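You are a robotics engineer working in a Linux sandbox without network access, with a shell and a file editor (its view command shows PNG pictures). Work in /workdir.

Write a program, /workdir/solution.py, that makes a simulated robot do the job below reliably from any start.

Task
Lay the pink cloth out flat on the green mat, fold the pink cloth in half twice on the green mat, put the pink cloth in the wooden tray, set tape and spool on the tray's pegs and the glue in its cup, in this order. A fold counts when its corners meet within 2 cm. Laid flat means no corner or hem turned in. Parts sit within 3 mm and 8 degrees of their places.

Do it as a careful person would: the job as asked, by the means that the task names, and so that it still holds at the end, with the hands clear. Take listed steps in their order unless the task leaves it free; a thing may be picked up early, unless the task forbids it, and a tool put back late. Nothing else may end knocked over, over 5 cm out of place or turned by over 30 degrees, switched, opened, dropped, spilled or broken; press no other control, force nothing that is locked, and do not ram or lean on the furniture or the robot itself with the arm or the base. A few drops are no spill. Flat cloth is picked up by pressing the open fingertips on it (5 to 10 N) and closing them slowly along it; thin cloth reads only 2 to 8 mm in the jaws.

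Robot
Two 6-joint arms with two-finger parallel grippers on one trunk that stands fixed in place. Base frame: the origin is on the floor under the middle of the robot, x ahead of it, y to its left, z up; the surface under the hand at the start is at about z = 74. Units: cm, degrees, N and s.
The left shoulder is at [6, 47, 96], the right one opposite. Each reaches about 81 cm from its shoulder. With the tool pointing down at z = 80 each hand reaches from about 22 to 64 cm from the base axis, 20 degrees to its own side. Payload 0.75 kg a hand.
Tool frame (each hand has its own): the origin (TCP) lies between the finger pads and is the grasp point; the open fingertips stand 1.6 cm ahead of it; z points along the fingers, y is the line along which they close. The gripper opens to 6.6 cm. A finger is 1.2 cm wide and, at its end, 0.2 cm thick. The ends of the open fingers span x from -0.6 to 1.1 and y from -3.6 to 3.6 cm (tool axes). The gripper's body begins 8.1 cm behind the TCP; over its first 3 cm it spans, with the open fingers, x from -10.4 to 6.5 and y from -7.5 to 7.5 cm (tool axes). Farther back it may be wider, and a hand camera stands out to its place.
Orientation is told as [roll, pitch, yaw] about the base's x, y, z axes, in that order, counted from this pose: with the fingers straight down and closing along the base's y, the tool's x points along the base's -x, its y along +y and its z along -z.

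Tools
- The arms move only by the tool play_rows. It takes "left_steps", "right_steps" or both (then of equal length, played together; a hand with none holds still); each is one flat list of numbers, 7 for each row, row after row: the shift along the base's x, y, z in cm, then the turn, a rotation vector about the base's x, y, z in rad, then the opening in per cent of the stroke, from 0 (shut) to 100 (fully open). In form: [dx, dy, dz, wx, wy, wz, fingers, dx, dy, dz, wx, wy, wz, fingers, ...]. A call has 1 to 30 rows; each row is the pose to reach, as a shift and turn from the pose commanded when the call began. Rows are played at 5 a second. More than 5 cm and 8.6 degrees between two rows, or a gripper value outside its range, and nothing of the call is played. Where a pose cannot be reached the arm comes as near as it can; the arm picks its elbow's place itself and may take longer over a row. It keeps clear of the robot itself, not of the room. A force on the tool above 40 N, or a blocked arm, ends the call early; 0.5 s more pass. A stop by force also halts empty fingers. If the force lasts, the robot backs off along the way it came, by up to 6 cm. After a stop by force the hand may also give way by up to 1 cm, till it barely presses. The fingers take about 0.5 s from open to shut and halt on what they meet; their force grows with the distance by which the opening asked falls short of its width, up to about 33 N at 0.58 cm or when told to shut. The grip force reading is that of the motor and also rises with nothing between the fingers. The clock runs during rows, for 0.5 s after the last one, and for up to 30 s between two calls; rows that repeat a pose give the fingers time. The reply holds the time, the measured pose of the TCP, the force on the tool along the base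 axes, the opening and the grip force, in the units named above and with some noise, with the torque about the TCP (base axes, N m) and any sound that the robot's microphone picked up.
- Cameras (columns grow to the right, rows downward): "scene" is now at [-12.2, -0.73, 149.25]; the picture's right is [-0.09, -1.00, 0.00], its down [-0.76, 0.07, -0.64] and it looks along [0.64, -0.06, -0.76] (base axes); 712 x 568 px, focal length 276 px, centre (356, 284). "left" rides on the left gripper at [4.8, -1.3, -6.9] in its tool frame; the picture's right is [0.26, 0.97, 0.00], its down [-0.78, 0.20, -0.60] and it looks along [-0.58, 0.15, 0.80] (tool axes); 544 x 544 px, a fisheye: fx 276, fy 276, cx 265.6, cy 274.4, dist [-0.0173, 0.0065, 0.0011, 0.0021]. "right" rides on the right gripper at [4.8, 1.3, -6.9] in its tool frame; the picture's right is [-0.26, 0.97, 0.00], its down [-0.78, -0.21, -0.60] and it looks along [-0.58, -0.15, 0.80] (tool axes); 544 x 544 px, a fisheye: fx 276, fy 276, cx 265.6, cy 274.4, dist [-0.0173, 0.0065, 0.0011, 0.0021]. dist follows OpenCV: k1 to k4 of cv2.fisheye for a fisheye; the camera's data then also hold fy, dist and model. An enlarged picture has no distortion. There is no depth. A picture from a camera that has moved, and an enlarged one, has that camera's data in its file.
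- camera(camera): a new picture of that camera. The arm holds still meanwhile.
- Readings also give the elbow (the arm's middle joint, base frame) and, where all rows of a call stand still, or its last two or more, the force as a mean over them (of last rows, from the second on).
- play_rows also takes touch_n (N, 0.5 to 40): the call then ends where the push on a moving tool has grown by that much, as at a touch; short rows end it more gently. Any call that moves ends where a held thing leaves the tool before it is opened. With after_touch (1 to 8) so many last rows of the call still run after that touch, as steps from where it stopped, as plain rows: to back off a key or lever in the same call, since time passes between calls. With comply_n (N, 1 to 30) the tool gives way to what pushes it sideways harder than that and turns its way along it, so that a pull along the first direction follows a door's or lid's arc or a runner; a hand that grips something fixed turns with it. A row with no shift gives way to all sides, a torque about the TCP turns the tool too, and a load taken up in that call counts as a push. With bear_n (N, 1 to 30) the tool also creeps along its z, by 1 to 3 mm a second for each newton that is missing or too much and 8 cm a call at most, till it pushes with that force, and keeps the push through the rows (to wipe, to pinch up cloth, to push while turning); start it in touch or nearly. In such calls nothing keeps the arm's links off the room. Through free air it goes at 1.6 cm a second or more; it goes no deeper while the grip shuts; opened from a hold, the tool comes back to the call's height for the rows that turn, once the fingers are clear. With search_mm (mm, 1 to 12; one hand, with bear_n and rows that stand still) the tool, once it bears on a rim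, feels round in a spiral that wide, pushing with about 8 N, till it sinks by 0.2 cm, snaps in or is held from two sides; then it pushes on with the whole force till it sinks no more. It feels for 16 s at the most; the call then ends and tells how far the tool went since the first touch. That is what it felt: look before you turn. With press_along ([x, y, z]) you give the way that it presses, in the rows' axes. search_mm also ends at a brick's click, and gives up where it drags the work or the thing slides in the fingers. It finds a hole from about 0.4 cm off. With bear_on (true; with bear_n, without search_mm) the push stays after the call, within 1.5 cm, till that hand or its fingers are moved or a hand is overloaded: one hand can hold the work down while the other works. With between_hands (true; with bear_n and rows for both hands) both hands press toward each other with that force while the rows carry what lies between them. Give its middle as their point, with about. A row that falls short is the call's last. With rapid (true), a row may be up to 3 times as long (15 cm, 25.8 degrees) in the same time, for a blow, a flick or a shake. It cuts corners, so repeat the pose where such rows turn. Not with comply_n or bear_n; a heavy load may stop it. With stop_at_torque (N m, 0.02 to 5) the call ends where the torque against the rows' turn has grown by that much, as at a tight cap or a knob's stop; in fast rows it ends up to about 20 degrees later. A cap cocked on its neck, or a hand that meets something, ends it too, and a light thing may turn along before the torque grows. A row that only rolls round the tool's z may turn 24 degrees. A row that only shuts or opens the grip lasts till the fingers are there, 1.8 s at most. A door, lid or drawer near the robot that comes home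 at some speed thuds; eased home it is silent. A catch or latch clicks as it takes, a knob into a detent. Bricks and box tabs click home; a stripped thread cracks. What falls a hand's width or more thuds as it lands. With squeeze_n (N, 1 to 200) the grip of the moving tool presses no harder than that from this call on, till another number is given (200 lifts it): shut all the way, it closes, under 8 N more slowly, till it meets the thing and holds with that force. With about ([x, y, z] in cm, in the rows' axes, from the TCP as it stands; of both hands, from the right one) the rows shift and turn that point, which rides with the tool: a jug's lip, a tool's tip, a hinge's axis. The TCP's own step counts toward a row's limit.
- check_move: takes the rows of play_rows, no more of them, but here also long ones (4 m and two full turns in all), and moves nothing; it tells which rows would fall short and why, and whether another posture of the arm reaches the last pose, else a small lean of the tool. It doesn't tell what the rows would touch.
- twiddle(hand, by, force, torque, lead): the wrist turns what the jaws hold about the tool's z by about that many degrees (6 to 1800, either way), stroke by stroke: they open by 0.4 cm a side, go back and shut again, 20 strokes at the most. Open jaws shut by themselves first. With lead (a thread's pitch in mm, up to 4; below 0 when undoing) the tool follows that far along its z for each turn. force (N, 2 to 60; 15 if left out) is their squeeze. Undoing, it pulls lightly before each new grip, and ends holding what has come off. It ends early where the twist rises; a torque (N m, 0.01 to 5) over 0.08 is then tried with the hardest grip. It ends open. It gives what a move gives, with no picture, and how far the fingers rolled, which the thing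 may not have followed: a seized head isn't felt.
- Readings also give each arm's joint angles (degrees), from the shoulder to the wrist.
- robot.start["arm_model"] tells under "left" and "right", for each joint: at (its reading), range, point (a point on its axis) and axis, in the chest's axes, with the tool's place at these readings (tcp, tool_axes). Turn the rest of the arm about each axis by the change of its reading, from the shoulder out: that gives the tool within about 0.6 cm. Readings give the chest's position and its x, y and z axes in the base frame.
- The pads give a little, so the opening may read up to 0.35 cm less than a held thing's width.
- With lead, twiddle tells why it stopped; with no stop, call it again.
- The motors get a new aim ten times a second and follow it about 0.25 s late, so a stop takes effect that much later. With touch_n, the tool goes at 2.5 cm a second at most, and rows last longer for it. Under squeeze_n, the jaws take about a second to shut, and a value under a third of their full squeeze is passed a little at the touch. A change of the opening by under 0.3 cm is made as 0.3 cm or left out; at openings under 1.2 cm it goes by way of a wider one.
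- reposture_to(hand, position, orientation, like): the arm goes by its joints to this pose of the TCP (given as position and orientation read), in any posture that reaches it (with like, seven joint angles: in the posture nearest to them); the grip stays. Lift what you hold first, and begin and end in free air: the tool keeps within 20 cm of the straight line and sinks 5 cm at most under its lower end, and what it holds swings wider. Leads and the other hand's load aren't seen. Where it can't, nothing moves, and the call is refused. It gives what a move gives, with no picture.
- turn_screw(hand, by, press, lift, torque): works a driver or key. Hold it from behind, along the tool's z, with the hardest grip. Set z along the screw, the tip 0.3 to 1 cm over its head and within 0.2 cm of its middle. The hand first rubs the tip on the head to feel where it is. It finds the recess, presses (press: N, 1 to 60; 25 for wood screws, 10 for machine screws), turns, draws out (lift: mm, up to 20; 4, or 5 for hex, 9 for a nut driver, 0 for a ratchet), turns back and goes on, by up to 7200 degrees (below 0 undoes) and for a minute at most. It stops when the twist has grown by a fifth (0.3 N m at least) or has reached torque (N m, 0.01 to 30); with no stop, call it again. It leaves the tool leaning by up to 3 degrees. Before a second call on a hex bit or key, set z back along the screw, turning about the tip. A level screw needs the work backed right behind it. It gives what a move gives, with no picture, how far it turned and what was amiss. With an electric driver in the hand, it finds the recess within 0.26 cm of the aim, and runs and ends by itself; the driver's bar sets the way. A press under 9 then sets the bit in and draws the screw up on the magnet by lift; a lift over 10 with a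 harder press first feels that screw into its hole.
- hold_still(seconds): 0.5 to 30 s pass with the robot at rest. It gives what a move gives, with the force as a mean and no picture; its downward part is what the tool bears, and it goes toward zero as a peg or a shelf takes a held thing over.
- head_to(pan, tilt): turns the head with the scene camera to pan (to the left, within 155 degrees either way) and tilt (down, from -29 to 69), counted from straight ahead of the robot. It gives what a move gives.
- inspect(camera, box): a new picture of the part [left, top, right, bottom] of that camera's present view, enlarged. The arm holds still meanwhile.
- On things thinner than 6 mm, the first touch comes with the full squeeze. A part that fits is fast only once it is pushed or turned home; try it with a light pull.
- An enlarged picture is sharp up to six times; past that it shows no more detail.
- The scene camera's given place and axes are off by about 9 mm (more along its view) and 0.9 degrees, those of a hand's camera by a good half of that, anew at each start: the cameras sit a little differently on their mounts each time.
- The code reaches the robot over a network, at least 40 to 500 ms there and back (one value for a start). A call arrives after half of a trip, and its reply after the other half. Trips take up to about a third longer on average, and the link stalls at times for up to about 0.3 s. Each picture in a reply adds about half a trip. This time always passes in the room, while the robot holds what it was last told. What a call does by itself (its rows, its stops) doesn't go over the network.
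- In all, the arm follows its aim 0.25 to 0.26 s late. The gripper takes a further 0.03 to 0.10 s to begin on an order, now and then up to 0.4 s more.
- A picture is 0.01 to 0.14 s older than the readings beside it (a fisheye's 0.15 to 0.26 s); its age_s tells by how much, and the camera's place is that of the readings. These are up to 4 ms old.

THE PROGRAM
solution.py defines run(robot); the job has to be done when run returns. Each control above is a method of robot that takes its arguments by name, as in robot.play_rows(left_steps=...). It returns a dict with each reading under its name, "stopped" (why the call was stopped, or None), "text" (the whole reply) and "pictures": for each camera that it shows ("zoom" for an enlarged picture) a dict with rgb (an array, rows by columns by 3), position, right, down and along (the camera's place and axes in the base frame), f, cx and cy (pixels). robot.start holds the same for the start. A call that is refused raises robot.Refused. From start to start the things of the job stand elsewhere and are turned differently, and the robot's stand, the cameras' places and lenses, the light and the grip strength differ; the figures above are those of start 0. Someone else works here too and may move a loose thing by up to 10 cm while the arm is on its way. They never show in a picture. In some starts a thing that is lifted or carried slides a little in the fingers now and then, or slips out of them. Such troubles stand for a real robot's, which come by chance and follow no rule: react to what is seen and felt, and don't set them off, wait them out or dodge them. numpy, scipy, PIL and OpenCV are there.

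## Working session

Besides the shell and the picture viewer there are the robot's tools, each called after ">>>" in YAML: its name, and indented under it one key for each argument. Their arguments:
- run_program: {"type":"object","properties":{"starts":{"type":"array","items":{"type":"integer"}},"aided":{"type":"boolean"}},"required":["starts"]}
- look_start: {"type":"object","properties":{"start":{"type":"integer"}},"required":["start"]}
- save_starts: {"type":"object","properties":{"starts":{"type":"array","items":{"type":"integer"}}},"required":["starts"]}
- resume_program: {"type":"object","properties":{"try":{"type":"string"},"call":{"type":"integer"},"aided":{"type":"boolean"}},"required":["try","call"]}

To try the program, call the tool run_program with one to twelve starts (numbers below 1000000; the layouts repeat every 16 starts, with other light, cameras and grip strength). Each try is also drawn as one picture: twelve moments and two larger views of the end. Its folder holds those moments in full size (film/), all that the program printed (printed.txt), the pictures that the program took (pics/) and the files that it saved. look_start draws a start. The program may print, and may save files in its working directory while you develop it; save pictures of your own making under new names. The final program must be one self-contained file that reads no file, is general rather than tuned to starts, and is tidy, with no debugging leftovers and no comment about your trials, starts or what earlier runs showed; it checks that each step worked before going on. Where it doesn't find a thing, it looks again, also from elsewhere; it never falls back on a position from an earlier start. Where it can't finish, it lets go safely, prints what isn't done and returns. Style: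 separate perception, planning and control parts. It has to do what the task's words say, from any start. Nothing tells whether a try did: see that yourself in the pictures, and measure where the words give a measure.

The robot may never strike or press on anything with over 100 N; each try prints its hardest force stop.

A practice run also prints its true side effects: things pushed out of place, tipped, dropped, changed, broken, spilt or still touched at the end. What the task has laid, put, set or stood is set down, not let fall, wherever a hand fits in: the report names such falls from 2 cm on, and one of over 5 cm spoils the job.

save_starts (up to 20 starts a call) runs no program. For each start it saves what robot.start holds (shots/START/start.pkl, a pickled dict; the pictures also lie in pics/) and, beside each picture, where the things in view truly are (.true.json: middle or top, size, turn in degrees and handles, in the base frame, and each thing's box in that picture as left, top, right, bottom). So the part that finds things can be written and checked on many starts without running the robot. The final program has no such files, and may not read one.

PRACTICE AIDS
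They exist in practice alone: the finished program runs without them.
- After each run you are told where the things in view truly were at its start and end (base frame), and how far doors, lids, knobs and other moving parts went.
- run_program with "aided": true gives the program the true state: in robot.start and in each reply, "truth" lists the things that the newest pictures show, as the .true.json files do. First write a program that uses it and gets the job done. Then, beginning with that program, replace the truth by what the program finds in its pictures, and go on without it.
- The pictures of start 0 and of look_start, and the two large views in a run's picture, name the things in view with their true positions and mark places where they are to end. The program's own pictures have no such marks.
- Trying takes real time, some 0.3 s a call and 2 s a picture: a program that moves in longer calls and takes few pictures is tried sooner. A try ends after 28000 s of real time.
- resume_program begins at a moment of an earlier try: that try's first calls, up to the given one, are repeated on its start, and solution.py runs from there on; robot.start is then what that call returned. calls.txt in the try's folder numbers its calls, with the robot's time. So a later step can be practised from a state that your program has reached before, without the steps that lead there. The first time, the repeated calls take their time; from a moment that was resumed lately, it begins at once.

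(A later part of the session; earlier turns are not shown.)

View /tmp/m.png

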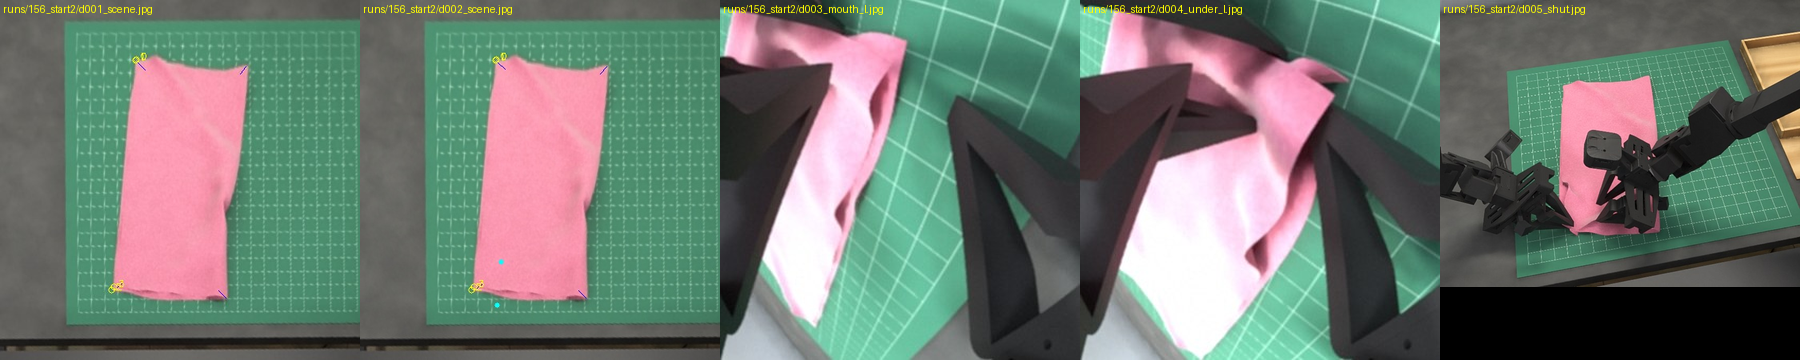

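```bash
cd /workdir; wc -l src/*; cat src/75_fold.py
```

```text
   299 src/10_base.py
   243 src/20_cloth_vision.py
   174 src/30_part_vision.py
   178 src/40_arm.py
   261 src/50_plan.py
    59 src/55_part_plan.py
   318 src/60_control.py
   373 src/70_spread.py
   192 src/75_fold.py
   125 src/90_parts.py
    33 src/95_job.py
  2255 total


class Folder(ClothHands):
    """Folds the open cloth into a strip, and the strip into a packet."""
    STRIP_BERTHS = (7.5, 5.8, 8.6, 6.6)      # where the arch is raised, try by try: not every spot lifts both layers

    def checked(self, folds):
        """How the cloth lies, if it is folded truly this often."""
        sheet = Sheet(self.look(), self.rig.mat)
        borne = np.interp(self.rig.haste(), (0.4, 0.85, 0.9), (1.0, 1.25, 2.0))
        if (sheet.flaw_as_folded(folds) if folds else sheet.flaw_as_open() / 1.7) > borne:
            raise Spoilt(f"the cloth does not lie true after {folds} folds")
        if sheet.extent > MAT_HALF and folds != 1:
            raise Spoilt("the cloth is not on the mat")
        return sheet

    def attempt(self, step, folds):
        """Does a step on the cloth, which is folded this often; again after a mishap that left it so."""
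        for tries in range(4):
            sheet = self.checked(folds)
            try:
                return step(sheet, tries)
            except Trouble as trouble:
                print("folding:", trouble)
                self.put_down()
        raise Spoilt("the cloth could not be picked up")

    def run(self):
        self.attempt(self.fold_once, 0)
        self.attempt(self.fold_again, 1)
        self.checked(2)

    def near_grips(self, sheet, berth):
        grips = [plan_bite(self.rig.room(side), sheet.outline, near_nook(sheet, side), berth) for side in SIDES]
        if not all(grips):
            raise Spoilt("the cloth is out of place")
        return grips

    def fold_once(self, sheet, tries):
        if not self.take(sheet.outline, self.near_grips(sheet, ARCH_BERTH + 1.2 * (tries % 2))):
            raise Trouble("a corner is not in the hand")
        self.turn_over(sheet, self.overhangs(sheet), 0.5, (0.0, -0.4))

    def fold_again(self, strip, tries):
        """Turns the strip lengthwise, takes its near end, and turns that over onto the far end."""
        goal = room_on_mat(self.rig.mat, (46.5, -3.0), (CLOTH / 2, CLOTH / 4))
        if norm(strip.corners.mean(0) - goal) > 2.5 or strip.sides[0] < strip.sides[1]:
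            self.turn_strip(strip, goal)
            strip = self.checked(1)
        berth = self.STRIP_BERTHS[tries]
        if not self.take(strip.outline, [leaning_apart(grip, berth) for grip in self.near_grips(strip, berth)], 1.8):
            raise Trouble("a corner is not in the hand")
        overhangs = self.overhangs(strip)
        self.check_layers(near_nook(strip, "left"), overhangs[0][0])
        self.turn_over(strip, overhangs, 0.8, (0.6, 0.0))

    def turn_strip(self, strip, goal):
        """Slides the strip to the goal, its crease to the right."""
        middle, k = strip.corners.mean(0), int(strip.sides[0] > strip.sides[1])
        way = bearing(strip.middles[k] - strip.middles[k + 2]) % 360.0

        def places(u):
            now = way + u * (180.0 + self.rig.mat.yaw - way)
            return {side: Place(at(middle + u * (goal - middle) + SIGN[side] * (11.0 + 0.3 * u) * toward(now), MAT_Z),
                                now - (260.0 if side == "left" else 90.0)) for side in SIDES}

        self.slide_round(strip.outline, places)

    def overhangs(self, sheet):
        """For each hand that has just taken a near corner, how far that stands out backward and outward."""
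        rig, middle = self.rig, sheet.corners.mean(0)
        view, overhangs = rig.table_view(sheet.middles[1], (8.0, sheet.sides[1] / 2 + 5.0)), []
        for side in SIDES:
            nook, tips = near_nook(sheet, side), rig.tips(side)
            outline = find_cloth(view, middle, 30.0, tips[2])
            seen = outline.overhang(tips[:2], -nook.along, -nook.inward) if outline else None
            overhangs.append(np.array([TAIL, BITE - 0.5]) if seen is None else np.clip(seen, 0.5, (4.5, 3.2)))
        return overhangs

    def check_layers(self, nook, tail):
        """Lifts the left hand's corner a little, to see that no layer stays behind."""
        rig, start = self.rig, self.rig.place("left")
        rig.go("left", start.moved(at(2.0 * nook.along + 1.2 * nook.inward, 5.0)), speed=1.5, settle=1)
        if self.look().depth(start.p[:2] - 0.7 * tail * nook.along) > -2.2:
            rig.go("left", start.moved(at(-0.5 * nook.inward, 0.0)), speed=1.5, settle=1)
            raise Trouble("a layer is not in the hand")

    def turn_over(self, sheet, overhangs, left_weight, excess):
        """Lifts the near end, which draws the cloth straight, sees where the far end then lies, and lays it on that.

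        The weight tells how much the left corner counts where both cannot be met. The excess, forward and
        to the left, makes up for what the uppermost layer draws back when the packet is taken to the tray.
        """
        rig = self.rig
        pair = LeaningPair(rig, toward(rig.mat.yaw))
        pair.span = min(sheet.sides[1], CLOTH) - 1.22 * (overhangs[0][1] + overhangs[1][1]) - 0.1

        def far_end(corners):
            """The bar's middle and heading with the held corners on these far ones."""
            across = unit(corners[0] - corners[1])
            left, right = (corner - tail * toward(bearing(across) - 90.0) - SIGN[side] * 1.15 * bite * across
                           for side, corner, (tail, bite) in zip(SIDES, corners, overhangs))
            half = unit(left - right) * pair.span / 2
            return left_weight * (left - half) + (1.0 - left_weight) * (right + half) + excess, bearing(half) - 90.0

        goal, heading = far_end(sheet.corners[[0, 3]])
        raised = goal - (CLOTH - 3.0) * toward(heading)
        pair.follow(pair.places(pair.middle, 5.0, 15.0), pair.places((pair.middle + raised) / 2, 9.5, 40.0, heading),
                    pair.places(raised, 15.0, 70.0, heading), speed=1.7, settle=2)
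        corners = Sheet(self.look(), rig.mat).corners[[0, 3]]
        goal, pair.heading = far_end(corners)
        pair.advance(goal, (13.0, 13.0, 100.0), (7.0, 9.5, 125.0), (2.5, 5.5, 148.0), speed=1.7)
        corners = [find_corner(rig.hand_view(side), corner, toward(pair.heading), toward(pair.heading + SIGN[side] * 90.0))
                   for side, corner in zip(SIDES, corners)]
        goal, pair.heading = far_end(corners)
        pair.set_down(goal)
        self.release(*SIDES)


class Stower(ClothHands):
    """Pinches the packet's closed corner, which ties its layers together, and draws it into the tray."""
    SIDE = "right"
    DEPTH = 3.7                  # from the corner to the pinch
    HIGH = 4.6
    # In the tray's frame: x, y, height and heading. The bend swings the trailing packet square to the tray.
    WAY_IN = ((-3.0, 12.0, HIGH, 95.0), (-4.0, -2.0, HIGH, 92.0), (-2.5, -5.5, HIGH, 100.0), (3.2, -6.4, 3.6, 125.0),
              (5.9, -6.5, 1.8, 135.0))

    def run(self):
        rig = self.rig
        way = rig.mat.yaw + 45.0                 # from the closed corner to the packet's middle
        for _ in range(5):
            rig.survey()
            outline = self.look()
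            if not outline.is_packet():
                break
            if self.is_stowed():
                return
            try:
                self.take_packet(Sheet(outline, Frame(outline.middle, way - 45.0)))
                try:
                    self.draw_in()
                finally:
                    way = rig.aim[self.SIDE].heading
            except Trouble as trouble:
                print("stowing:", trouble)
            self.put_down()
        self.fetch(self.look())
        raise Spoilt("the cloth does not lie folded in the tray")

    def is_stowed(self):
        tray = self.rig.tray
        outline = find_cloth(self.rig.table_view(tray.origin, 22.0), tray.origin, 22.0, TRAY_Z + 0.4)
        return bool(outline) and outline.is_packet() and np.abs(tray.to_local(outline.points)).max() < TRAY_HALF + 0.8

    def take_packet(self, packet):
        rig, corner = self.rig, packet.corners[2]
        way = bearing(packet.corners.mean(0) - corner)
        stand = plan_touch(rig.arms[self.SIDE], corner + self.DEPTH * toward(way), way)
        if stand is None or abs(np.abs(rig.tray.to_local(stand.p)).max() - TRAY_HALF) < 3.6:
            raise Trouble("the packet's corner is not free")
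        if not self.take(packet.outline, [Grip(self.SIDE, stand.at_height(rig.level_at(stand.p)))]):
            raise Trouble("the packet is not in the hand")

    def draw_in(self):
        """The hand always moves away from the packet, which trails on the table and over the rim."""
        rig, side, start = self.rig, self.SIDE, self.rig.place(self.SIDE)
        middle, (_, y) = start.p[:2] + 8.5 * toward(start.heading), rig.tray.to_local(start.p)
        if y > TRAY_HALF + 10.0:
            turning = wrap(100.0 - start.heading)
            rig.go(side, *[Place(at(middle - (9.2 + 7.0 * u) * toward(start.heading + u * turning), MAT_Z + self.HIGH),
                                 start.heading + 0.8 * u * turning) for u in (0.3, 0.65, 1.0)], speed=1.5)
            rig.tray = find_tray(rig.table_view(rig.tray.origin, 30.0), rig.tray.origin) or rig.tray
        steps = [step for step in self.WAY_IN[:-1] if step[1] < y - 3.0] + [self.WAY_IN[-1]]
        rig.go(side, *[Place(at(rig.tray.to_base(step[:2]), MAT_Z + step[2]), rig.tray.yaw + step[3]) for step in steps],
               speed=1.4, settle=1)
        rig.fingers([side], 4.5)
        rig.go(side, rig.place(side).moved(7.0 * UP), speed=1.5)

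    def fetch(self, outline):
        """Takes a cloth that lies badly in or by the tray back to the mat."""
        rig, side, tray = self.rig, self.SIDE, self.rig.tray
        if np.abs(tray.to_local(outline.points)).max(1).min() > TRAY_HALF + 4.0:
            return
        spots = np.mgrid[-7.0:7.1:1.0, -7.0:30.1:1.0].reshape(2, -1).T
        spots = tray.to_base(spots[np.abs(spots[:, 1] - TRAY_HALF) > 5.0])
        spot = max(spots, key=outline.depth)
        place = plan_touch(rig.arms[side], spot, tray.yaw)
        if place and outline.depth(spot) > 0.0 and self.take(outline, [Grip(side, place.moved(0.6 * UP))]):
            over_mat = Place(at(rig.mat.origin, MAT_Z + 30.0), tray.yaw)
            rig.go(side, rig.place(side).at_height(over_mat.p[2]), over_mat, over_mat.moved([0.0, -6.0, -26.0]), may_stop=True)
        self.put_down()
```

```bash
cd /workdir; cat src/60_control.py
```

```text
# ======================================================================== control

class Rig:
    """Moves the hands in true coordinates and takes calibrated pictures."""

    def __init__(self, robot):
        self.robot, self.reply = robot, robot.start
        self.arms = {side: Arm(side, robot.start) for side in SIDES}
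        self.lag = {side: np.zeros(6) for side in SIDES}
        self.opening = {side: STROKE for side in SIDES}
        self.empty = {side: 0.0 for side in SIDES}
        self.aim = {}
        for side, arm in self.arms.items():
            p, R = arm.read_pose(robot.start)
            self.aim[side] = Place(p + R @ TIPS, bearing(-R[:, 0]))
        self.scene = View(robot.start["pictures"]["scene"])
        self.mat = self.tray = None
        self.standing = {}

    # ---- readings

    def haste(self):
        """The share that has been used of the time allowed for the cloth."""
        return self.reply["t"] / CLOTH_TIME

    def joints(self, side):
        arm = self.arms[side]
        return arm.inverse(*arm.read_pose(self.reply))

    def pose(self, side):
        return self.arms[side].true_pose(self.joints(side))

    def place(self, side):
        return self.aim[side]._replace(p=self.tips(side))

    def tips(self, side):
        p, R = self.pose(side)
        return p + R @ TIPS

    def lower_tip(self, side):
        p, R = self.pose(side)
        return p + R @ TIPS - R[:, 1] * np.sign(R[2, 1]) * self.width(side) / 2

    def width(self, side):
        return self.reply[side + "_width"]

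    # ---- pictures

    def scene_view(self, points):
        """An enlarged picture of the scene camera that shows these points."""
        pixels = self.scene.pixels(points)
        size = np.array(self.scene.rgb.shape[1::-1])
        box = np.r_[np.clip(pixels.min(0), 0, size - 20), np.clip(pixels.max(0), 20, size)]
        reply = self.robot.inspect(camera="scene", box=[int(v) for v in box])
        return View(reply["pictures"]["zoom"]).posed(self.scene.p, self.scene.R)

    def table_view(self, centre, half, height=5.0):
        half = np.broadcast_to(half, 2)
        return self.scene_view([at(centre[:2] + half * [i, j], z) for i in (-1, 1) for j in (-1, 1)
                                for z in (TABLE_Z, TABLE_Z + height)])

    def hand_view(self, side, learn=False):
        """A hand camera's picture; with learn, the mat in it also refines the arm's model."""
        arm = self.arms[side]
        view = View(self.robot.camera(camera=side)["pictures"][side])
        if learn:
            guess = arm.corrected(view)
            located = locate_on_mat(guess, self.mat)
            if located and (len(arm.sightings) < 3 or norm(located.p - guess.p) < 1.0):
                if len(arm.tip_rays) < 5 and self.width(side) > STROKE - 0.1:
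                    arm.learn_fingertips(view)
                arm.learn(view, located)
        return arm.corrected(view)

    def survey(self):
        """Finds the tray, to the right of the mat, and the feet of the parts; the right hand is to be parked."""
        centre = self.mat.to_base([0.0, -38.0])
        for half in ((28.0, 30.0), (36.0, 42.0)):
            view = self.table_view(centre, half, 10.0)
            tray = find_tray(view, centre)
            if tray is not None:
                break
            self.go("right", self.rest_place("right").moved([-6.0, -14.0, 6.0]))
        else:
            raise Trouble("the tray is not in view")
        self.tray, self.standing = tray, {}
        for part in PARTS:
            self.spot(view, part, tray.to_base([-14.0, 0.0]), 32.0)

    def spot(self, view, part, centre, half):
        """Notes where a part stands, if this view shows it on the table, the mat or the tray."""
        foot = find_part(view, part, centre, half)
        if foot is None or self.level_at(foot) != TABLE_Z:
            foot = find_part(view, part, centre, half, TRAY_Z) if foot is None else foot
            foot = None if foot is None else find_part(view, part, foot, 2.0, self.level_at(foot))
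        if foot is not None:
            self.standing[part] = foot

    def level_at(self, xy):
        x, y = self.tray.to_local(xy)
        if TRAY_NEAR - 1.0 < x < TRAY_HALF and abs(y) < TRAY_HALF + 1.0:
            return TRAY_Z
        return MAT_Z if np.abs(self.mat.to_local(xy)).max() < MAT_HALF else TABLE_Z

    def room(self, side):
        return Room(self.arms[side], self.tray, self.standing, self.tips(OTHER[side]))

    # ---- motion

    def _leg(self, starts, ends, speed):
        """Joint readings for the rows of one straight leg, the same number for each hand."""
        turns = {s: self.arms[s].way_round(starts[s], ends[s]) for s in ends}
        size = max(max(norm(ends[s].p - starts[s].p), abs(turns[s]) / 3,
                       norm(np.subtract(ends[s][2:], starts[s][2:])) / 3) for s in ends)
        count = 2 + int(size / 1.5)
        tracks, effort = {}, np.full(count - 1, 1e-6)
        for side, end in ends.items():
            tracks[side] = self.arms[side].track(starts[side], end, turns[side], count)
            p, R = self.arms[side].forward(tracks[side])
            angles = np.linalg.norm(turn_vector(R[1:] @ R[:-1].transpose(0, 2, 1)), axis=1)
            effort = np.max([effort, np.linalg.norm(np.diff(p, axis=0), axis=1) / speed, np.degrees(angles) / 6.8], 0)
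        run = np.r_[0.0, np.cumsum(effort)]
        marks = np.linspace(0.0, run[-1], math.ceil(run[-1]) + 1)
        return {s: np.array([np.interp(marks, run, joint) for joint in t.T]).T for s, t in tracks.items()}

    def _commands(self, side, track):
        """Commanded joints for a track, led ahead of it by each joint's friction band."""
        now = self.joints(side)
        fade = np.clip(1.0 - np.arange(len(track)) / min(len(track) - 1, 6), 0.0, 1.0)[:, None]
        track = track + fade * (now - track[0])
        lags, anchor = [self.lag[side]], now.copy()
        for q in track[1:]:
            moves = np.abs(q - anchor) > 0.001
            lags.append(np.where(moves, np.sign(q - anchor) * Arm.FRICTION, lags[-1]))
            anchor[moves] = q[moves]
        self.lag[side] = lags[-1]
        return track + np.array(lags)

    def follow(self, paths, speed=3.6, settle=0, opening=None, may_stop=False, **options):
        """Moves one or both hands through lists of places; speed is in cm a row."""
        starts, legs = {side: self.place(side) for side in paths}, []
        for ends in zip(*paths.values()):
            ends = dict(zip(paths, ends))
            legs.append(self._leg(starts, ends, speed))
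            starts = ends
        poses = {}
        for side in paths:
            track = np.vstack([legs[0][side][:1]] + [leg[side][1:] for leg in legs])
            poses[side] = self._commands(side, track)
            self.aim[side] = starts[side]
            if opening is not None:
                self.opening[side] = opening
        while self._too_long(poses).any():
            gaps = np.nonzero(self._too_long(poses))[0]
            poses = {s: np.insert(q, gaps + 1, (q[gaps] + q[gaps + 1]) / 2, 0) for s, q in poses.items()}
        poses = {s: self.arms[s].forward(np.vstack([q] + [q[-1:]] * settle)) for s, q in poses.items()}
        count = len(next(iter(poses.values()))[0]) - 1
        bounds = np.linspace(0, count, math.ceil(count / 30) + 1).round().astype(int)
        for first, last in zip(bounds[:-1], bounds[1:]):
            rows = {side: np.c_[p[first + 1:last + 1] - p[first], turn_vector(R[first + 1:last + 1] @ R[first].T),
                                np.full(last - first, self.opening[side])] for side, (p, R) in poses.items()}
            stopped = self.play(rows, **options)
            if stopped:
                for side in paths:
                    self.lag[side] = np.zeros(6)
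                    self.aim[side] = self.place(side)._replace(heading=bearing(self.pose(side)[1][:, 1]) - 90.0)
                if may_stop:
                    return stopped
                raise Trouble(stopped)
        return None

    def _too_long(self, commands):
        long = False
        for side, q in commands.items():
            p, R = self.arms[side].forward(q)
            turns = np.linalg.norm(turn_vector(R[1:] @ R[:-1].transpose(0, 2, 1)), axis=1)
            long = long | (np.linalg.norm(np.diff(p, axis=0), axis=1) > 4.9) | (np.degrees(turns) > 8.4)
        return long

    def play(self, rows, **options):
        """Plays rows whose last column is the opening in cm; returns why it stopped, if it did."""
        scale = [1, 1, 1, 1, 1, 1, 100.0 / STROKE]
        steps = {side + "_steps": [round(float(v), 5) for v in (np.asarray(r) * scale).ravel()]
                 for side, r in rows.items()}
        self.reply = self.robot.play_rows(**steps, **options)
        return self.reply["stopped"]

    def go(self, side, *places, **options):
        return self.follow({side: places}, **options)

    def reach(self, side, place, tolerance, tries=3, speed=2.0):
        """Goes to a place and corrects until the hand is there."""
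        for _ in range(tries):
            if norm(self.tips(side) - place.p) < tolerance:
                break
            self.go(side, place, settle=1, speed=speed)

    def home_in(self, places, tolerance, slack=0.0):
        """Comes down to places the same way each time, so that the joints' friction repeats, till they are met.

        Up to slack is borne in other directions than that in which the fingers close.
        """
        def is_met(side, place):
            miss = self.tips(side) - place.p
            return abs(miss[:2] @ toward(place.heading + 90.0)) < tolerance and norm(miss) < max(tolerance, slack)

        for _ in range(4):
            backs = {side: at(0.8 * toward(self.arms[side].azimuth(p.p) + 140.0), 1.1) for side, p in places.items()}
            self.follow({side: [p.moved(backs[side])._replace(roll=p.roll + 1.5), p] for side, p in places.items()},
                        speed=0.7, settle=1)
            places = {side: place for side, place in places.items() if not is_met(side, place)}
            if not places:
                break

    def sink(self, side, depth, **options):
        """Goes slowly straight down, with no allowance for joints that turn round."""
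        depths = np.linspace(0.0, depth, 2 + int(depth / 0.2))[1:]
        return self.play({side: [[0, 0, -d, 0, 0, 0, self.opening[side]] for d in depths]}, **options)

    def fingers(self, sides, *openings, **options):
        """Works the fingers through these openings while the hands stand still."""
        for side in sides:
            self.opening[side] = openings[-1]
        return self.play({side: [[0, 0, 0, 0, 0, 0, w] for w in openings] for side in sides}, **options)

    def rest_place(self, side):
        p = at(self.arms[side].shoulder[:2] + 27.0 * toward(-SIGN[side] * 8.0), 102.0)
        return Place(p, self.arms[side].azimuth(p))

    def way_up(self, side, z):
        """Places that lift a hand to at least this height, and then to where it can turn clear of the other one."""
        start, away = self.place(side), (self.tips(side) - self.tips(OTHER[side]))[:2]
        top = self.arms[side].upright(start).at_height(max(start.p[2], z))
        return [start.at_height(min(start.p[2] + 4.0, top.p[2])), top.moved(at(unit(away) * np.clip(27.0 - norm(away), 0.0, 8.0), 0.0))]

    def park(self, *sides):
        """Lifts open hands and takes them out of the scene camera's way."""
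        paths = {side: self.way_up(side, 86.0) + [self.rest_place(side)] for side in sides
                 if norm(self.tips(side) - self.rest_place(side).p) > 2.0}
        if paths:
            self.follow(paths, may_stop=True)
        for side in paths:
            twist, bend = self.reply[side + "_joint angles"][4:6]
            if abs(twist) > 60.0 or bend < 20.0 or norm(self.tips(side) - self.rest_place(side).p) > 5.0:
                self.untangle(side)

    def untangle(self, side):
        """Brings an arm that has stuck, or whose wrist has turned over, to its rest place in its usual posture."""
        rest = self.rest_place(side)
        self.go(side, self.place(side).at_height(max(self.tips(side)[2], 97.0)), may_stop=True)
        self.reply = self.robot.reposture_to(hand=side, position=[float(v) for v in rest.p + TIP_AHEAD * UP],
                                             orientation=[0.0, 0.0, rest.heading],
                                             like=list(self.robot.start[side + "_joint angles"]))
        self.lag[side], self.aim[side] = np.zeros(6), rest

    def gather(self, sides, opening, way=(0.0, 0.0)):
        """Presses the open fingertips on the table and closes them slowly along it; with a way, only one moves."""
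        width = self.opening[sides[0]]
        closing = np.linspace(width, opening, 1 + math.ceil((width - opening) / 0.9))
        rows = [[*np.multiply(way, (width - w) / 2), 0, 0, 0, 0, w] for w in (*[width] * 11, *closing, opening, opening)]
        self.opening.update(dict.fromkeys(sides, opening))
        if self.play(dict.fromkeys(sides, rows), bear_n=6.0, press_along=DOWNWARD):
            self.fingers(sides, opening, opening)

    def shut(self, *sides):
        if self.fingers(sides, 0.0):
            self.fingers(sides, 0.0)

    def holds(self, side):
        return self.opening[side] == 0.0 and self.width(side) > self.empty[side] + 0.105

    def let_go_safely(self):
        """Lowers what the hands hold until it is borne, opens them and takes them away."""
        try:
            for side in SIDES:
                if self.holds(side):
                    self.go(side, self.place(side).at_height(TABLE_Z + 1.5), speed=1.0, touch_n=8.0, may_stop=True)
            self.fingers(SIDES, STROKE)
            self.park(*SIDES)
        except (Trouble, self.robot.Refused) as trouble:
            print("could not take the hands away:", trouble)

    # ---- calibration

    def calibrate(self):
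        """Ties the scene camera and both arms to the mat, whose lines give true poses."""
        self.follow({side: [self.rest_place(side)] for side in SIDES}, opening=0.0, settle=3)
        self.empty = {side: self.width(side) for side in SIDES}
        self.scene = View(self.robot.camera(camera="scene")["pictures"]["scene"])
        mat = find_mat(self.scene)
        if mat is None:
            raise Trouble("the mat is not in view")
        view = self.table_view(mat.origin, MAT_HALF + 4.0, 0.0)
        mat = find_mat(view) or mat
        fit = fit_grid(view, mat.yaw, rough=False)
        if fit is not None:
            R, phase, height = fit
            view = view.posed(at(view.p, MAT_Z + height), turn("z", mat.yaw) @ R)
            mat = mat._replace(origin=(find_mat(view) or mat).origin)
            mat = mat._replace(origin=mat.to_base(wrap(mat.to_local(view.p) - phase, 2.0)))
            self.scene = self.scene.posed(view.p, view.R)
        self.mat = mat
        near = ((-15, 16, 86, 0), (-14, 17, 82, 55), (6, 17, 83, -10), (-3, 15, 79, -45), (-3, 4, 84, -35))
        turns = {"left": (0, 1, 2, 3, 4), "right": (4, 3, 2, 1, 0)}
        for step in range(len(near)):
            paths = {}
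            for side in SIDES:
                x, y, z, spin = near[turns[side][step]]
                p = at(mat.to_base([x, SIGN[side] * y]), z)
                paths[side] = [Place(p, self.arms[side].azimuth(p) + SIGN[side] * spin)]
            self.follow(paths, opening=STROKE, settle=2)
            for side in SIDES:
                self.hand_view(side, learn=True)
        if min(len(arm.sightings) for arm in self.arms.values()) < 2:
            raise Trouble("the hand cameras do not see the mat")
        self.park(*SIDES)
        self.survey()
```

```bash
cd /workdir; cat src/70_spread.py
```

```text
# ======================================================================== the job: cloth

class ClothHands:
    """Finds the cloth, takes hold of it and lets go of it."""

    def __init__(self, rig):
        self.rig = rig

    def holding(self):
        return [side for side in SIDES if self.rig.holds(side)]

    def look(self):
        """The cloth's outline; where it is missing or cut off, the free hands leave and the view widens."""
        rig, centre = self.rig, np.array([47.0, 12.0])
        outline = find_cloth(rig.table_view(centre, (27.0, 48.0)), centre, 60.0)
        if outline is None or np.abs(outline.points - centre)[:, 1].max() > 47.0:
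            rig.park(*[side for side in SIDES if side not in self.holding()])
            outline = find_cloth(rig.table_view(centre * [1, 0], (40.0, 75.0)), centre * [1, 0], 75.0)
        if outline is None:
            raise Trouble("the cloth is not in view")
        return outline

    def hover(self, outline, places, opening):
        """Takes hands to just over these places, and makes sure that a loose cloth still lies as it did."""
        rig, loose = self.rig, not self.holding()
        rig.follow({side: rig.way_up(side, MAT_Z + 9.0) + [place.moved(9.0 * UP), place.moved(3.0 * UP)]
                    for side, place in places.items()}, opening=opening)
        if loose:
            now = find_cloth(rig.table_view(outline.middle, 32.0), outline.middle, 36.0)
            if now is not None and not outline.holds(now, 1.3):
                raise Trouble("the cloth has been moved")

    def take(self, outline, grips, arch_width=ARCH_WIDTH):
        """Takes the cloth with these grips, which are of one kind; tells whether all their hands hold it."""
        rig, sides = self.rig, [grip.side for grip in grips]
        self.hover(outline, {grip.side: grip.stand for grip in grips}, PINCH_WIDTH)
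        rig.follow({grip.side: [grip.stand.moved(0.5 * UP)] for grip in grips}, speed=1.2, settle=1)
        if grips[0].blade is None:
            rig.gather(sides, 0.0)
            return self.lift(sides, 3.0)
        rig.gather(sides, arch_width)
        strokes = self.slip_under(grips)
        return all(self.shut_at_corner(grip, strokes[grip.side]) for grip in grips)

    def shove(self, outline, side, edge, way, heading, depth, opening):
        """One fingertip pins the cloth this deep inside an edge; the other, on the mat, pushes the edge toward it.

        Unlike a pinch, that raises all layers.
        """
        rig, width = self.rig, depth + 1.0
        roll = math.copysign(2.5, cross2(toward(heading), way))
        stand = Place(at(edge + (depth - width / 2 - outline.depth(edge)) * way, MAT_Z), heading, 0.0, roll)
        self.hover(outline, {side: stand}, width)
        rig.go(side, stand.moved(0.6 * UP), speed=1.2, settle=1)
        rig.gather([side], opening, way)

    def see_bite(self, grip):
        rig, side = self.rig, grip.side
        return find_bite(rig.hand_view(side), rig.lower_tip(side), rig.pose(side)[1], grip.nook)

    def slip_under(self, grips, lead=0.0):
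        """Hands that have just raised arches lean over and slide a finger under them; returns their strokes.

        The lead keeps the finger that much farther from the corner than the arch's top.
        """
        rig, strokes = self.rig, {}
        for side, nook, blade in ((grip.side, grip.nook, grip.blade) for grip in grips):
            edge = nook.point((rig.tips(side)[:2] - nook.xy) @ nook.along, 0.3)
            floor = max(rig.level_at(edge), rig.level_at(edge + BITE * nook.inward))
            strokes[side] = Stroke(blade, edge, nook.inward, floor)
        rig.follow({side: [rig.place(side).moved(4.0 * UP), stroke.place(-3.0, 5.0, 0.0)._replace(roll=stroke.blade.roll / 5)]
                    for side, stroke in strokes.items()}, speed=1.5, opening=ARCH_WIDTH)
        self.glide(strokes, ((-3.5, 2.5), (-2.0, 0.7)), speed=2.0, settle=2)
        for grip in grips:
            stroke = strokes[grip.side]
            mouth = find_mouth(rig.hand_view(grip.side), at(stroke.edge, stroke.floor), stroke.inward)
            strokes[grip.side] = stroke._replace(edge=mouth + lead * grip.nook.along)
        self.slide_in(strokes)
        return strokes

    def glide(self, strokes, steps, **options):
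        """Takes the lower fingers through steps of depth and height; the height is counted from that of skimming."""
        paths = {side: [stroke.place(depth, stroke.skim() + height, BLADE_WIDTH) for depth, height in steps]
                 for side, stroke in strokes.items()}
        return self.rig.follow(paths, opening=BLADE_WIDTH, **options)

    def slide_in(self, strokes):
        """The lower fingers cross the edge along the floor; one that catches goes on a little higher."""
        rig = self.rig
        stopped = self.glide(strokes, ((-1.8, 0.5), (-1.2, 0.0), (0.6, 0.0)), speed=0.5, touch_n=22.0, may_stop=True)
        if stopped:
            caught = [side for side in strokes if side in stopped] or list(strokes)
            rig.follow({side: [rig.place(side).moved(0.8 * UP)] for side in caught}, speed=0.5)
            strokes = {side: stroke._replace(floor=stroke.floor + 0.3 * (side in caught)) for side, stroke in strokes.items()}
            self.glide(strokes, ((0.6, 0.0),), speed=0.5, may_stop=True)
        self.glide(strokes, ((BITE - 0.3, 0.25),), speed=0.8, settle=1)

    def shut_at_corner(self, grip, stroke):
        """Slides a finger along under the edge till the tail is short enough, and shuts the hand there.

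        That pushes the arch ahead of it, which may lengthen the tail; so a grip that has to be exact looks twice.
        """
        rig, side, nook, floor = self.rig, grip.side, grip.nook, stroke.floor - MAT_Z
        xy = stroke.point(BITE - 0.3) + 0.3 * nook.inward
        sweep = (xy - nook.xy) @ nook.along - grip.tail
        if grip.exact:
            sweep = np.clip(self.see_bite(grip).tail - TAIL, sweep - 1.2, sweep + 1.0)
        xy = xy - sweep * nook.along
        rig.go(side, grip.blade.place(xy, floor + 0.6, BLADE_WIDTH), speed=0.8, settle=1)
        sweep = self.see_bite(grip).tail - TAIL - 0.2 if grip.exact else 0.0
        if sweep > 0.5:
            xy = xy - min(sweep, 2.5) * nook.along
            rig.go(side, grip.blade.place(xy, floor + 0.6, BLADE_WIDTH), speed=0.8, settle=1)
        rig.go(side, *[grip.blade.place(xy, floor + 0.8, width) for width in (2.0, 1.0)], opening=2.0, speed=0.8)
        rig.shut(side)
        return rig.holds(side)

    def slide_round(self, outline, places):
        """Shut fingertips press lightly on the cloth and slide it; places tells where they are from 0 to 1 of the way."""
        rig, pressing = self.rig, dict(bear_n=2.0, press_along=DOWNWARD)
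        self.hover(outline, places(0.0), 0.0)
        rig.follow({side: [place.moved(1.1 * UP)] for side, place in places(0.0).items()}, speed=1.2, settle=1)
        rig.fingers(SIDES, *[0.0] * 9, **pressing)
        steps = [places(u) for u in np.linspace(0.0, 1.0, 7)[1:]]
        rig.follow({side: [step[side].at_height(rig.tips(side)[2]) for step in steps] for side in SIDES}, speed=1.3, **pressing)
        rig.park(*SIDES)

    def lift(self, sides, height):
        """Lifts hands that have just shut on the cloth; tells whether they all hold it."""
        rig = self.rig
        rig.follow({side: [rig.place(side).moved(height * UP)] for side in sides}, speed=1.5, may_stop=True)
        return all(rig.holds(side) for side in sides)

    def release(self, *sides, park=True, gap=1.4):
        """Opens the fingers; those of a hand that is rolled over open only by a gap, and are drawn out backward."""
        rig = self.rig
        rolled = [side for side in sides if abs(rig.aim[side].roll) > 20.0]
        for group, opening in (([side for side in sides if side not in rolled], PINCH_WIDTH),
                               ([side for side in rolled if rig.opening[side] < gap], gap)):
            if group:
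                rig.fingers(group, opening)
        if rolled:
            backs = {side: -unit(rig.pose(side)[1][:2, 2]) for side in rolled}
            rig.follow({side: [rig.place(side).moved(at(d * back, z)) for d, z in ((2.0, 1.0), (4.0, 2.0), (6.0, 6.0))]
                        for side, back in backs.items()}, speed=1.2, may_stop=True)
        if park:
            rig.park(*sides)

    def put_down(self):
        """Lowers whatever the hands still hold, and lets go of it."""
        rig, held = self.rig, self.holding()
        if any(rig.tips(side)[2] > MAT_Z + 4.0 for side in held):
            rig.follow({side: [rig.place(side).at_height(MAT_Z + 3.0)._replace(tilt=0.0)] for side in held}, may_stop=True)
        self.release(*SIDES)


class Pair:
    """Two upright hands on the cloth, which move like the ends of one bar so that the cloth is never twisted.

    The bar's heading is the way that it faces with the left hand on its left. The drape is the way
    in which the cloth leaves the hands: 0 is ahead, 90 downward and 180 backward.
    """
    drape = 90.0

    def __init__(self, rig):
        self.rig = rig
        left, right = (rig.tips(side)[:2] for side in SIDES)
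        self.middle, self.heading, self.span = (left + right) / 2, bearing(left - right) - 90.0, norm(left - right)
        self.offsets = {side: rig.aim[side].heading - self.heading for side in SIDES}

    def hand_place(self, side, p, heading, drape):
        return self.rig.arms[side].allowed(Place(p, heading + self.offsets[side]))

    def places(self, middle, height, drape=90.0, heading=None):
        heading = self.heading if heading is None else heading
        return {side: self.hand_place(side, at(middle + SIGN[side] * toward(heading + 90.0) * self.span / 2, MAT_Z + height),
                                      heading, drape) for side in SIDES}

    def follow(self, *steps, **options):
        self.rig.follow({side: [step[side] for step in steps] for side in SIDES}, **options)
        if not all(self.rig.holds(side) for side in SIDES):
            raise Trouble("the cloth has slipped out")

    def hang(self, middle, height, most):
        """Lifts the cloth clear of the table, turns the bar square to the mat, and draws the cloth taut."""
        turning = wrap(self.rig.mat.yaw - self.heading)
        steps = [self.places(self.middle + u * (middle - self.middle), np.interp(u, (0, 1), (12.0, height)),
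                             np.interp(u, (-0.3, 0.7), (self.drape, 90.0)), self.heading + u * turning)
                 for u in (0.1, 0.35, 0.7, 1.0)]
        self.heading += turning
        self.follow({side: self.rig.place(side).moved(4.0 * UP) for side in SIDES}, *steps, speed=3.0, settle=1)
        self.stretch(middle, height, most)

    def stretch(self, middle, height, most):
        """Draws the hands apart until the cloth between them is taut, or this long.

        A first short move takes up the joints' friction, which would pass for the cloth's pull.
        """
        rig = self.rig
        for span, options in ((self.span + 1.2, {}), (most, {"touch_n": 5.0})):
            if self.span < most - 0.3:
                self.span = min(span, most)
                paths = {side: [place] for side, place in self.places(middle, height).items()}
                if rig.follow(paths, speed=0.45, may_stop=True, **options):
                    self.span = norm(rig.tips("left") - rig.tips("right")) - 0.7
                    return


class LeaningPair(Pair):
    """Two hands that hold the corners of one end by their faces; they lean outward and turn over with the cloth."""

    def __init__(self, rig, body):
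        """Body is the way along the side hems from the corners that are held."""
        super().__init__(rig)
        self.drape = 0.0 if toward(self.heading) @ body > 0 else 180.0

    def hand_place(self, side, p, heading, drape):
        return sideways_place(side, p, heading, max(drape - self.drape, -60.0))

    def advance(self, goal, *steps, **options):
        """Goes forward and down; each step tells how far short of the goal the held end is, its height and its drape."""
        self.follow(*[self.places(goal - short * toward(self.heading), height, drape) for short, height, drape in steps],
                    settle=1, **options)

    def set_down(self, goal, *steps):
        self.advance(goal, *steps, (0.5, 3.0, 160.0), speed=1.7)
        self.advance(goal, (0.0, 1.8, 160.0), speed=1.0)


class Spreader(ClothHands):
    """Opens the cloth out by hanging it up and laying it down as a trail, from better grips each time."""
    # The way down on which the free hem is only just dragged, so that it cannot tuck itself under.
    DESCENT = ((34.5, 32.5, 90.0), (31.0, 31.0, 90.0), (27.0, 29.0, 90.0), (21.0, 25.0, 93.0), (15.0, 20.0, 98.0),
               (9.5, 13.5, 110.0), (5.5, 8.8, 130.0), (2.5, 5.5, 148.0))
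    ONE_LAYER = 0.215            # the most that a single layer reads between the fingers

    def __init__(self, rig, folded):
        super().__init__(rig)
        self.goal = room_on_mat(rig.mat, (47.0, -2.0), CLOTH / 2)
        self.preferred = unit([1.0, 1.0]) * folded       # where a folded cloth has its open corners
        self.lays = 0            # lays from two hands since the cloth was last taken as a heap
        self.near_misses = 0     # lays that left the cloth nearly flat
        self.misses = 0          # failed tries in a row at taking an end
        self.clean = []          # the hands that hold a corner and nothing else, the latest last

    def run(self):
        """Works on the cloth until it lies flat on the mat."""
        for _ in range(60):
            try:
                sheet = Sheet(self.look(), self.rig.mat)
                if self.is_flat(sheet) and self.is_placed(sheet):
                    return
                if self.rig.haste() > 1.0:
                    break
                self.work_on(sheet)
            except Trouble as trouble:
                print("spreading:", trouble)
                self.put_down()
        raise Trouble("the cloth does not lie flat")

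    def is_flat(self, sheet):
        """Handling leaves creases, so that small flaws count for less after several lays."""
        return sheet.flaw_as_open() < min(0.8 + 0.15 * self.near_misses, 1.6)

    def is_placed(self, sheet):
        rig = self.rig
        return (sheet.extent < MAT_HALF - 0.3 and norm(sheet.corners.mean(0) - self.goal) < 5.0
                and all(plan_bite(rig.room(side), sheet.outline, near_nook(sheet, side)) for side in SIDES))

    def work_on(self, sheet):
        is_open = sheet.cover > (0.45 if self.lays else 0.6) and self.lays < (10 if sheet.cover > 0.85 else 5)
        grips = is_open and end_grips({side: self.rig.room(side) for side in SIDES}, sheet.outline, self.misses)
        if grips:
            self.lays, self.misses = self.lays + 1, self.misses + 1
            self.lay_from_end(sheet.outline, grips)
            self.near_misses, self.misses = self.near_misses + (sheet.flaw_as_open() < 2.5), 0
        else:
            self.lays, self.misses, self.clean = 0, 0, []
            self.find_diagonal(sheet.outline)
            self.find_end()
            self.lays = 1

    def take_one_of(self, sides, outline, find):
        """One of these hands takes the cheapest grip that find offers and that is new; returns that hand."""
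        tried = []
        for _ in range(4):
            grip = cheapest(grip.costing(12.0 * sum(map(grip.resembles, tried)))
                            for side in sides for grip in find(self.rig.room(side), outline))
            if grip is None:
                break
            tried.append(grip)
            self.clean = [side for side in self.clean if side != grip.side and self.rig.holds(side)]
            if self.take(outline, [grip]):
                thin = self.rig.width(grip.side) < self.rig.empty[grip.side] + self.ONE_LAYER
                self.clean += [grip.side] * bool(grip.blade and grip.tail < ASKEW_TAIL and thin)
                return grip.side
            self.release(grip.side)
            outline = self.look()
        raise Trouble("the hand found no hold")

    def trail(self, side):
        """Hangs the cloth from one hand and lays it down behind that hand; returns its outline."""
        rig, sign = self.rig, SIGN[side]
        top, low = np.array([27.0, -sign * 13.0, 123.0]), np.array([67.0, sign * 13.0, MAT_Z + 2.0])
        top, low = (Place(p, -sign * 35.0) for p in (top, low))
        upright = rig.arms[side].upright(rig.place(side)).moved(8.0 * UP)
        rig.go(side, upright, upright.at_height(max(upright.p[2], 100.0)), top, settle=3)
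        rig.go(side, low.moved(at(4.0 * unit((top.p - low.p)[:2]), 1.5)), low, speed=3.0)
        outline = self.look()
        if not rig.holds(side) or outline.depth(low.p) < -12.0:
            raise Trouble("the cloth has slipped out")
        return outline

    def find_diagonal(self, outline):
        """Passes the trail's tip from hand to hand until they hold it far apart, one of them by a corner alone."""
        side = self.take_one_of(SIDES, outline, lambda room, o: heap_grips(room, o, self.preferred))
        self.preferred = np.zeros(2)
        for trails, least in enumerate((30.0, 30.0, 27.0, 25.0, 25.0)):
            outline, held = self.trail(side), self.rig.tips(side)[:2]
            length = norm(far_tip(outline, held).xy - held)
            if length < least:
                self.release(side)
                outline = self.look()
            tail = ASKEW_TAIL if self.clean and length > CLOTH + 4.0 else LOOSE_TAIL
            side = self.take_one_of([hand for hand in SIDES if hand not in self.holding()], outline,
                                    lambda room, o: tip_grips(room, o, held, tail))
            if len(self.holding()) == 2:
                if self.clean or trails >= 2:
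                    self.clean = self.clean or [side]
                    return
                self.release(OTHER[side])
        raise Trouble("the cloth stays bunched")

    def lay_roughly(self, most):
        """Hangs the cloth from both hands, at most this far apart, and lays it down behind them."""
        pair = Pair(self.rig)
        pair.hang(np.array([32.0, 0.0]), CLOTH + 1.0, most)
        pair.follow(pair.places(np.array([25.0, 0.0]), CLOTH), settle=4)
        pair.follow(*[pair.places(np.array([x, 0.0]), z) for x, z in ((33.0, 30.0), (44.0, 22.0), (57.0, 8.0), (64.0, 2.0))],
                    speed=2.5)
        if pair.span < 19.0:
            raise Trouble("the hands hold the cloth too close together")

    def find_end(self):
        """Lays the cloth from both hands; one keeps its corner and the other takes a trailing one, until a whole end trails."""
        rig, keeper = self.rig, self.clean[-1]
        for lays in range(4):
            picker = OTHER[keeper]
            self.lay_roughly(CLOTH + 3.0)
            outline, held, other = self.look(), rig.tips(keeper)[:2], rig.tips(picker)[:2]
            if lays == 3 or (outline.area > 0.5 * CLOTH ** 2 and any(abs(facing) > 140.0 for facing, _ in open_ends(outline))):
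                break
            self.release(picker, park=False)
            self.take_one_of([picker], outline, lambda room, o: trailing_grips(room, o, held, other))
            keeper = self.clean[-1] if self.clean else picker
        self.release(*SIDES)

    def lay_from_end(self, outline, grips):
        """Hangs the cloth from both corners of one end, and lays it down so that it is drawn smooth at the last."""
        if not self.take(outline, grips):
            raise Trouble("a corner is not in the hand")
        if grips[0].blade is None:
            self.lay_roughly(CLOTH - 2.5)
            self.release(*SIDES)
            return
        pair, ahead = LeaningPair(self.rig, grips[0].nook.along), toward(self.rig.mat.yaw)
        end = self.goal + (CLOTH / 2 - TAIL) * ahead
        pair.hang(end - 31.0 * ahead, CLOTH + 1.5, CLOTH - 2.5)
        pair.follow(pair.places(end - 37.5 * ahead, CLOTH + 1.0), speed=2.0, settle=4)
        pair.set_down(end, *self.DESCENT)
        self.release(*SIDES)
```

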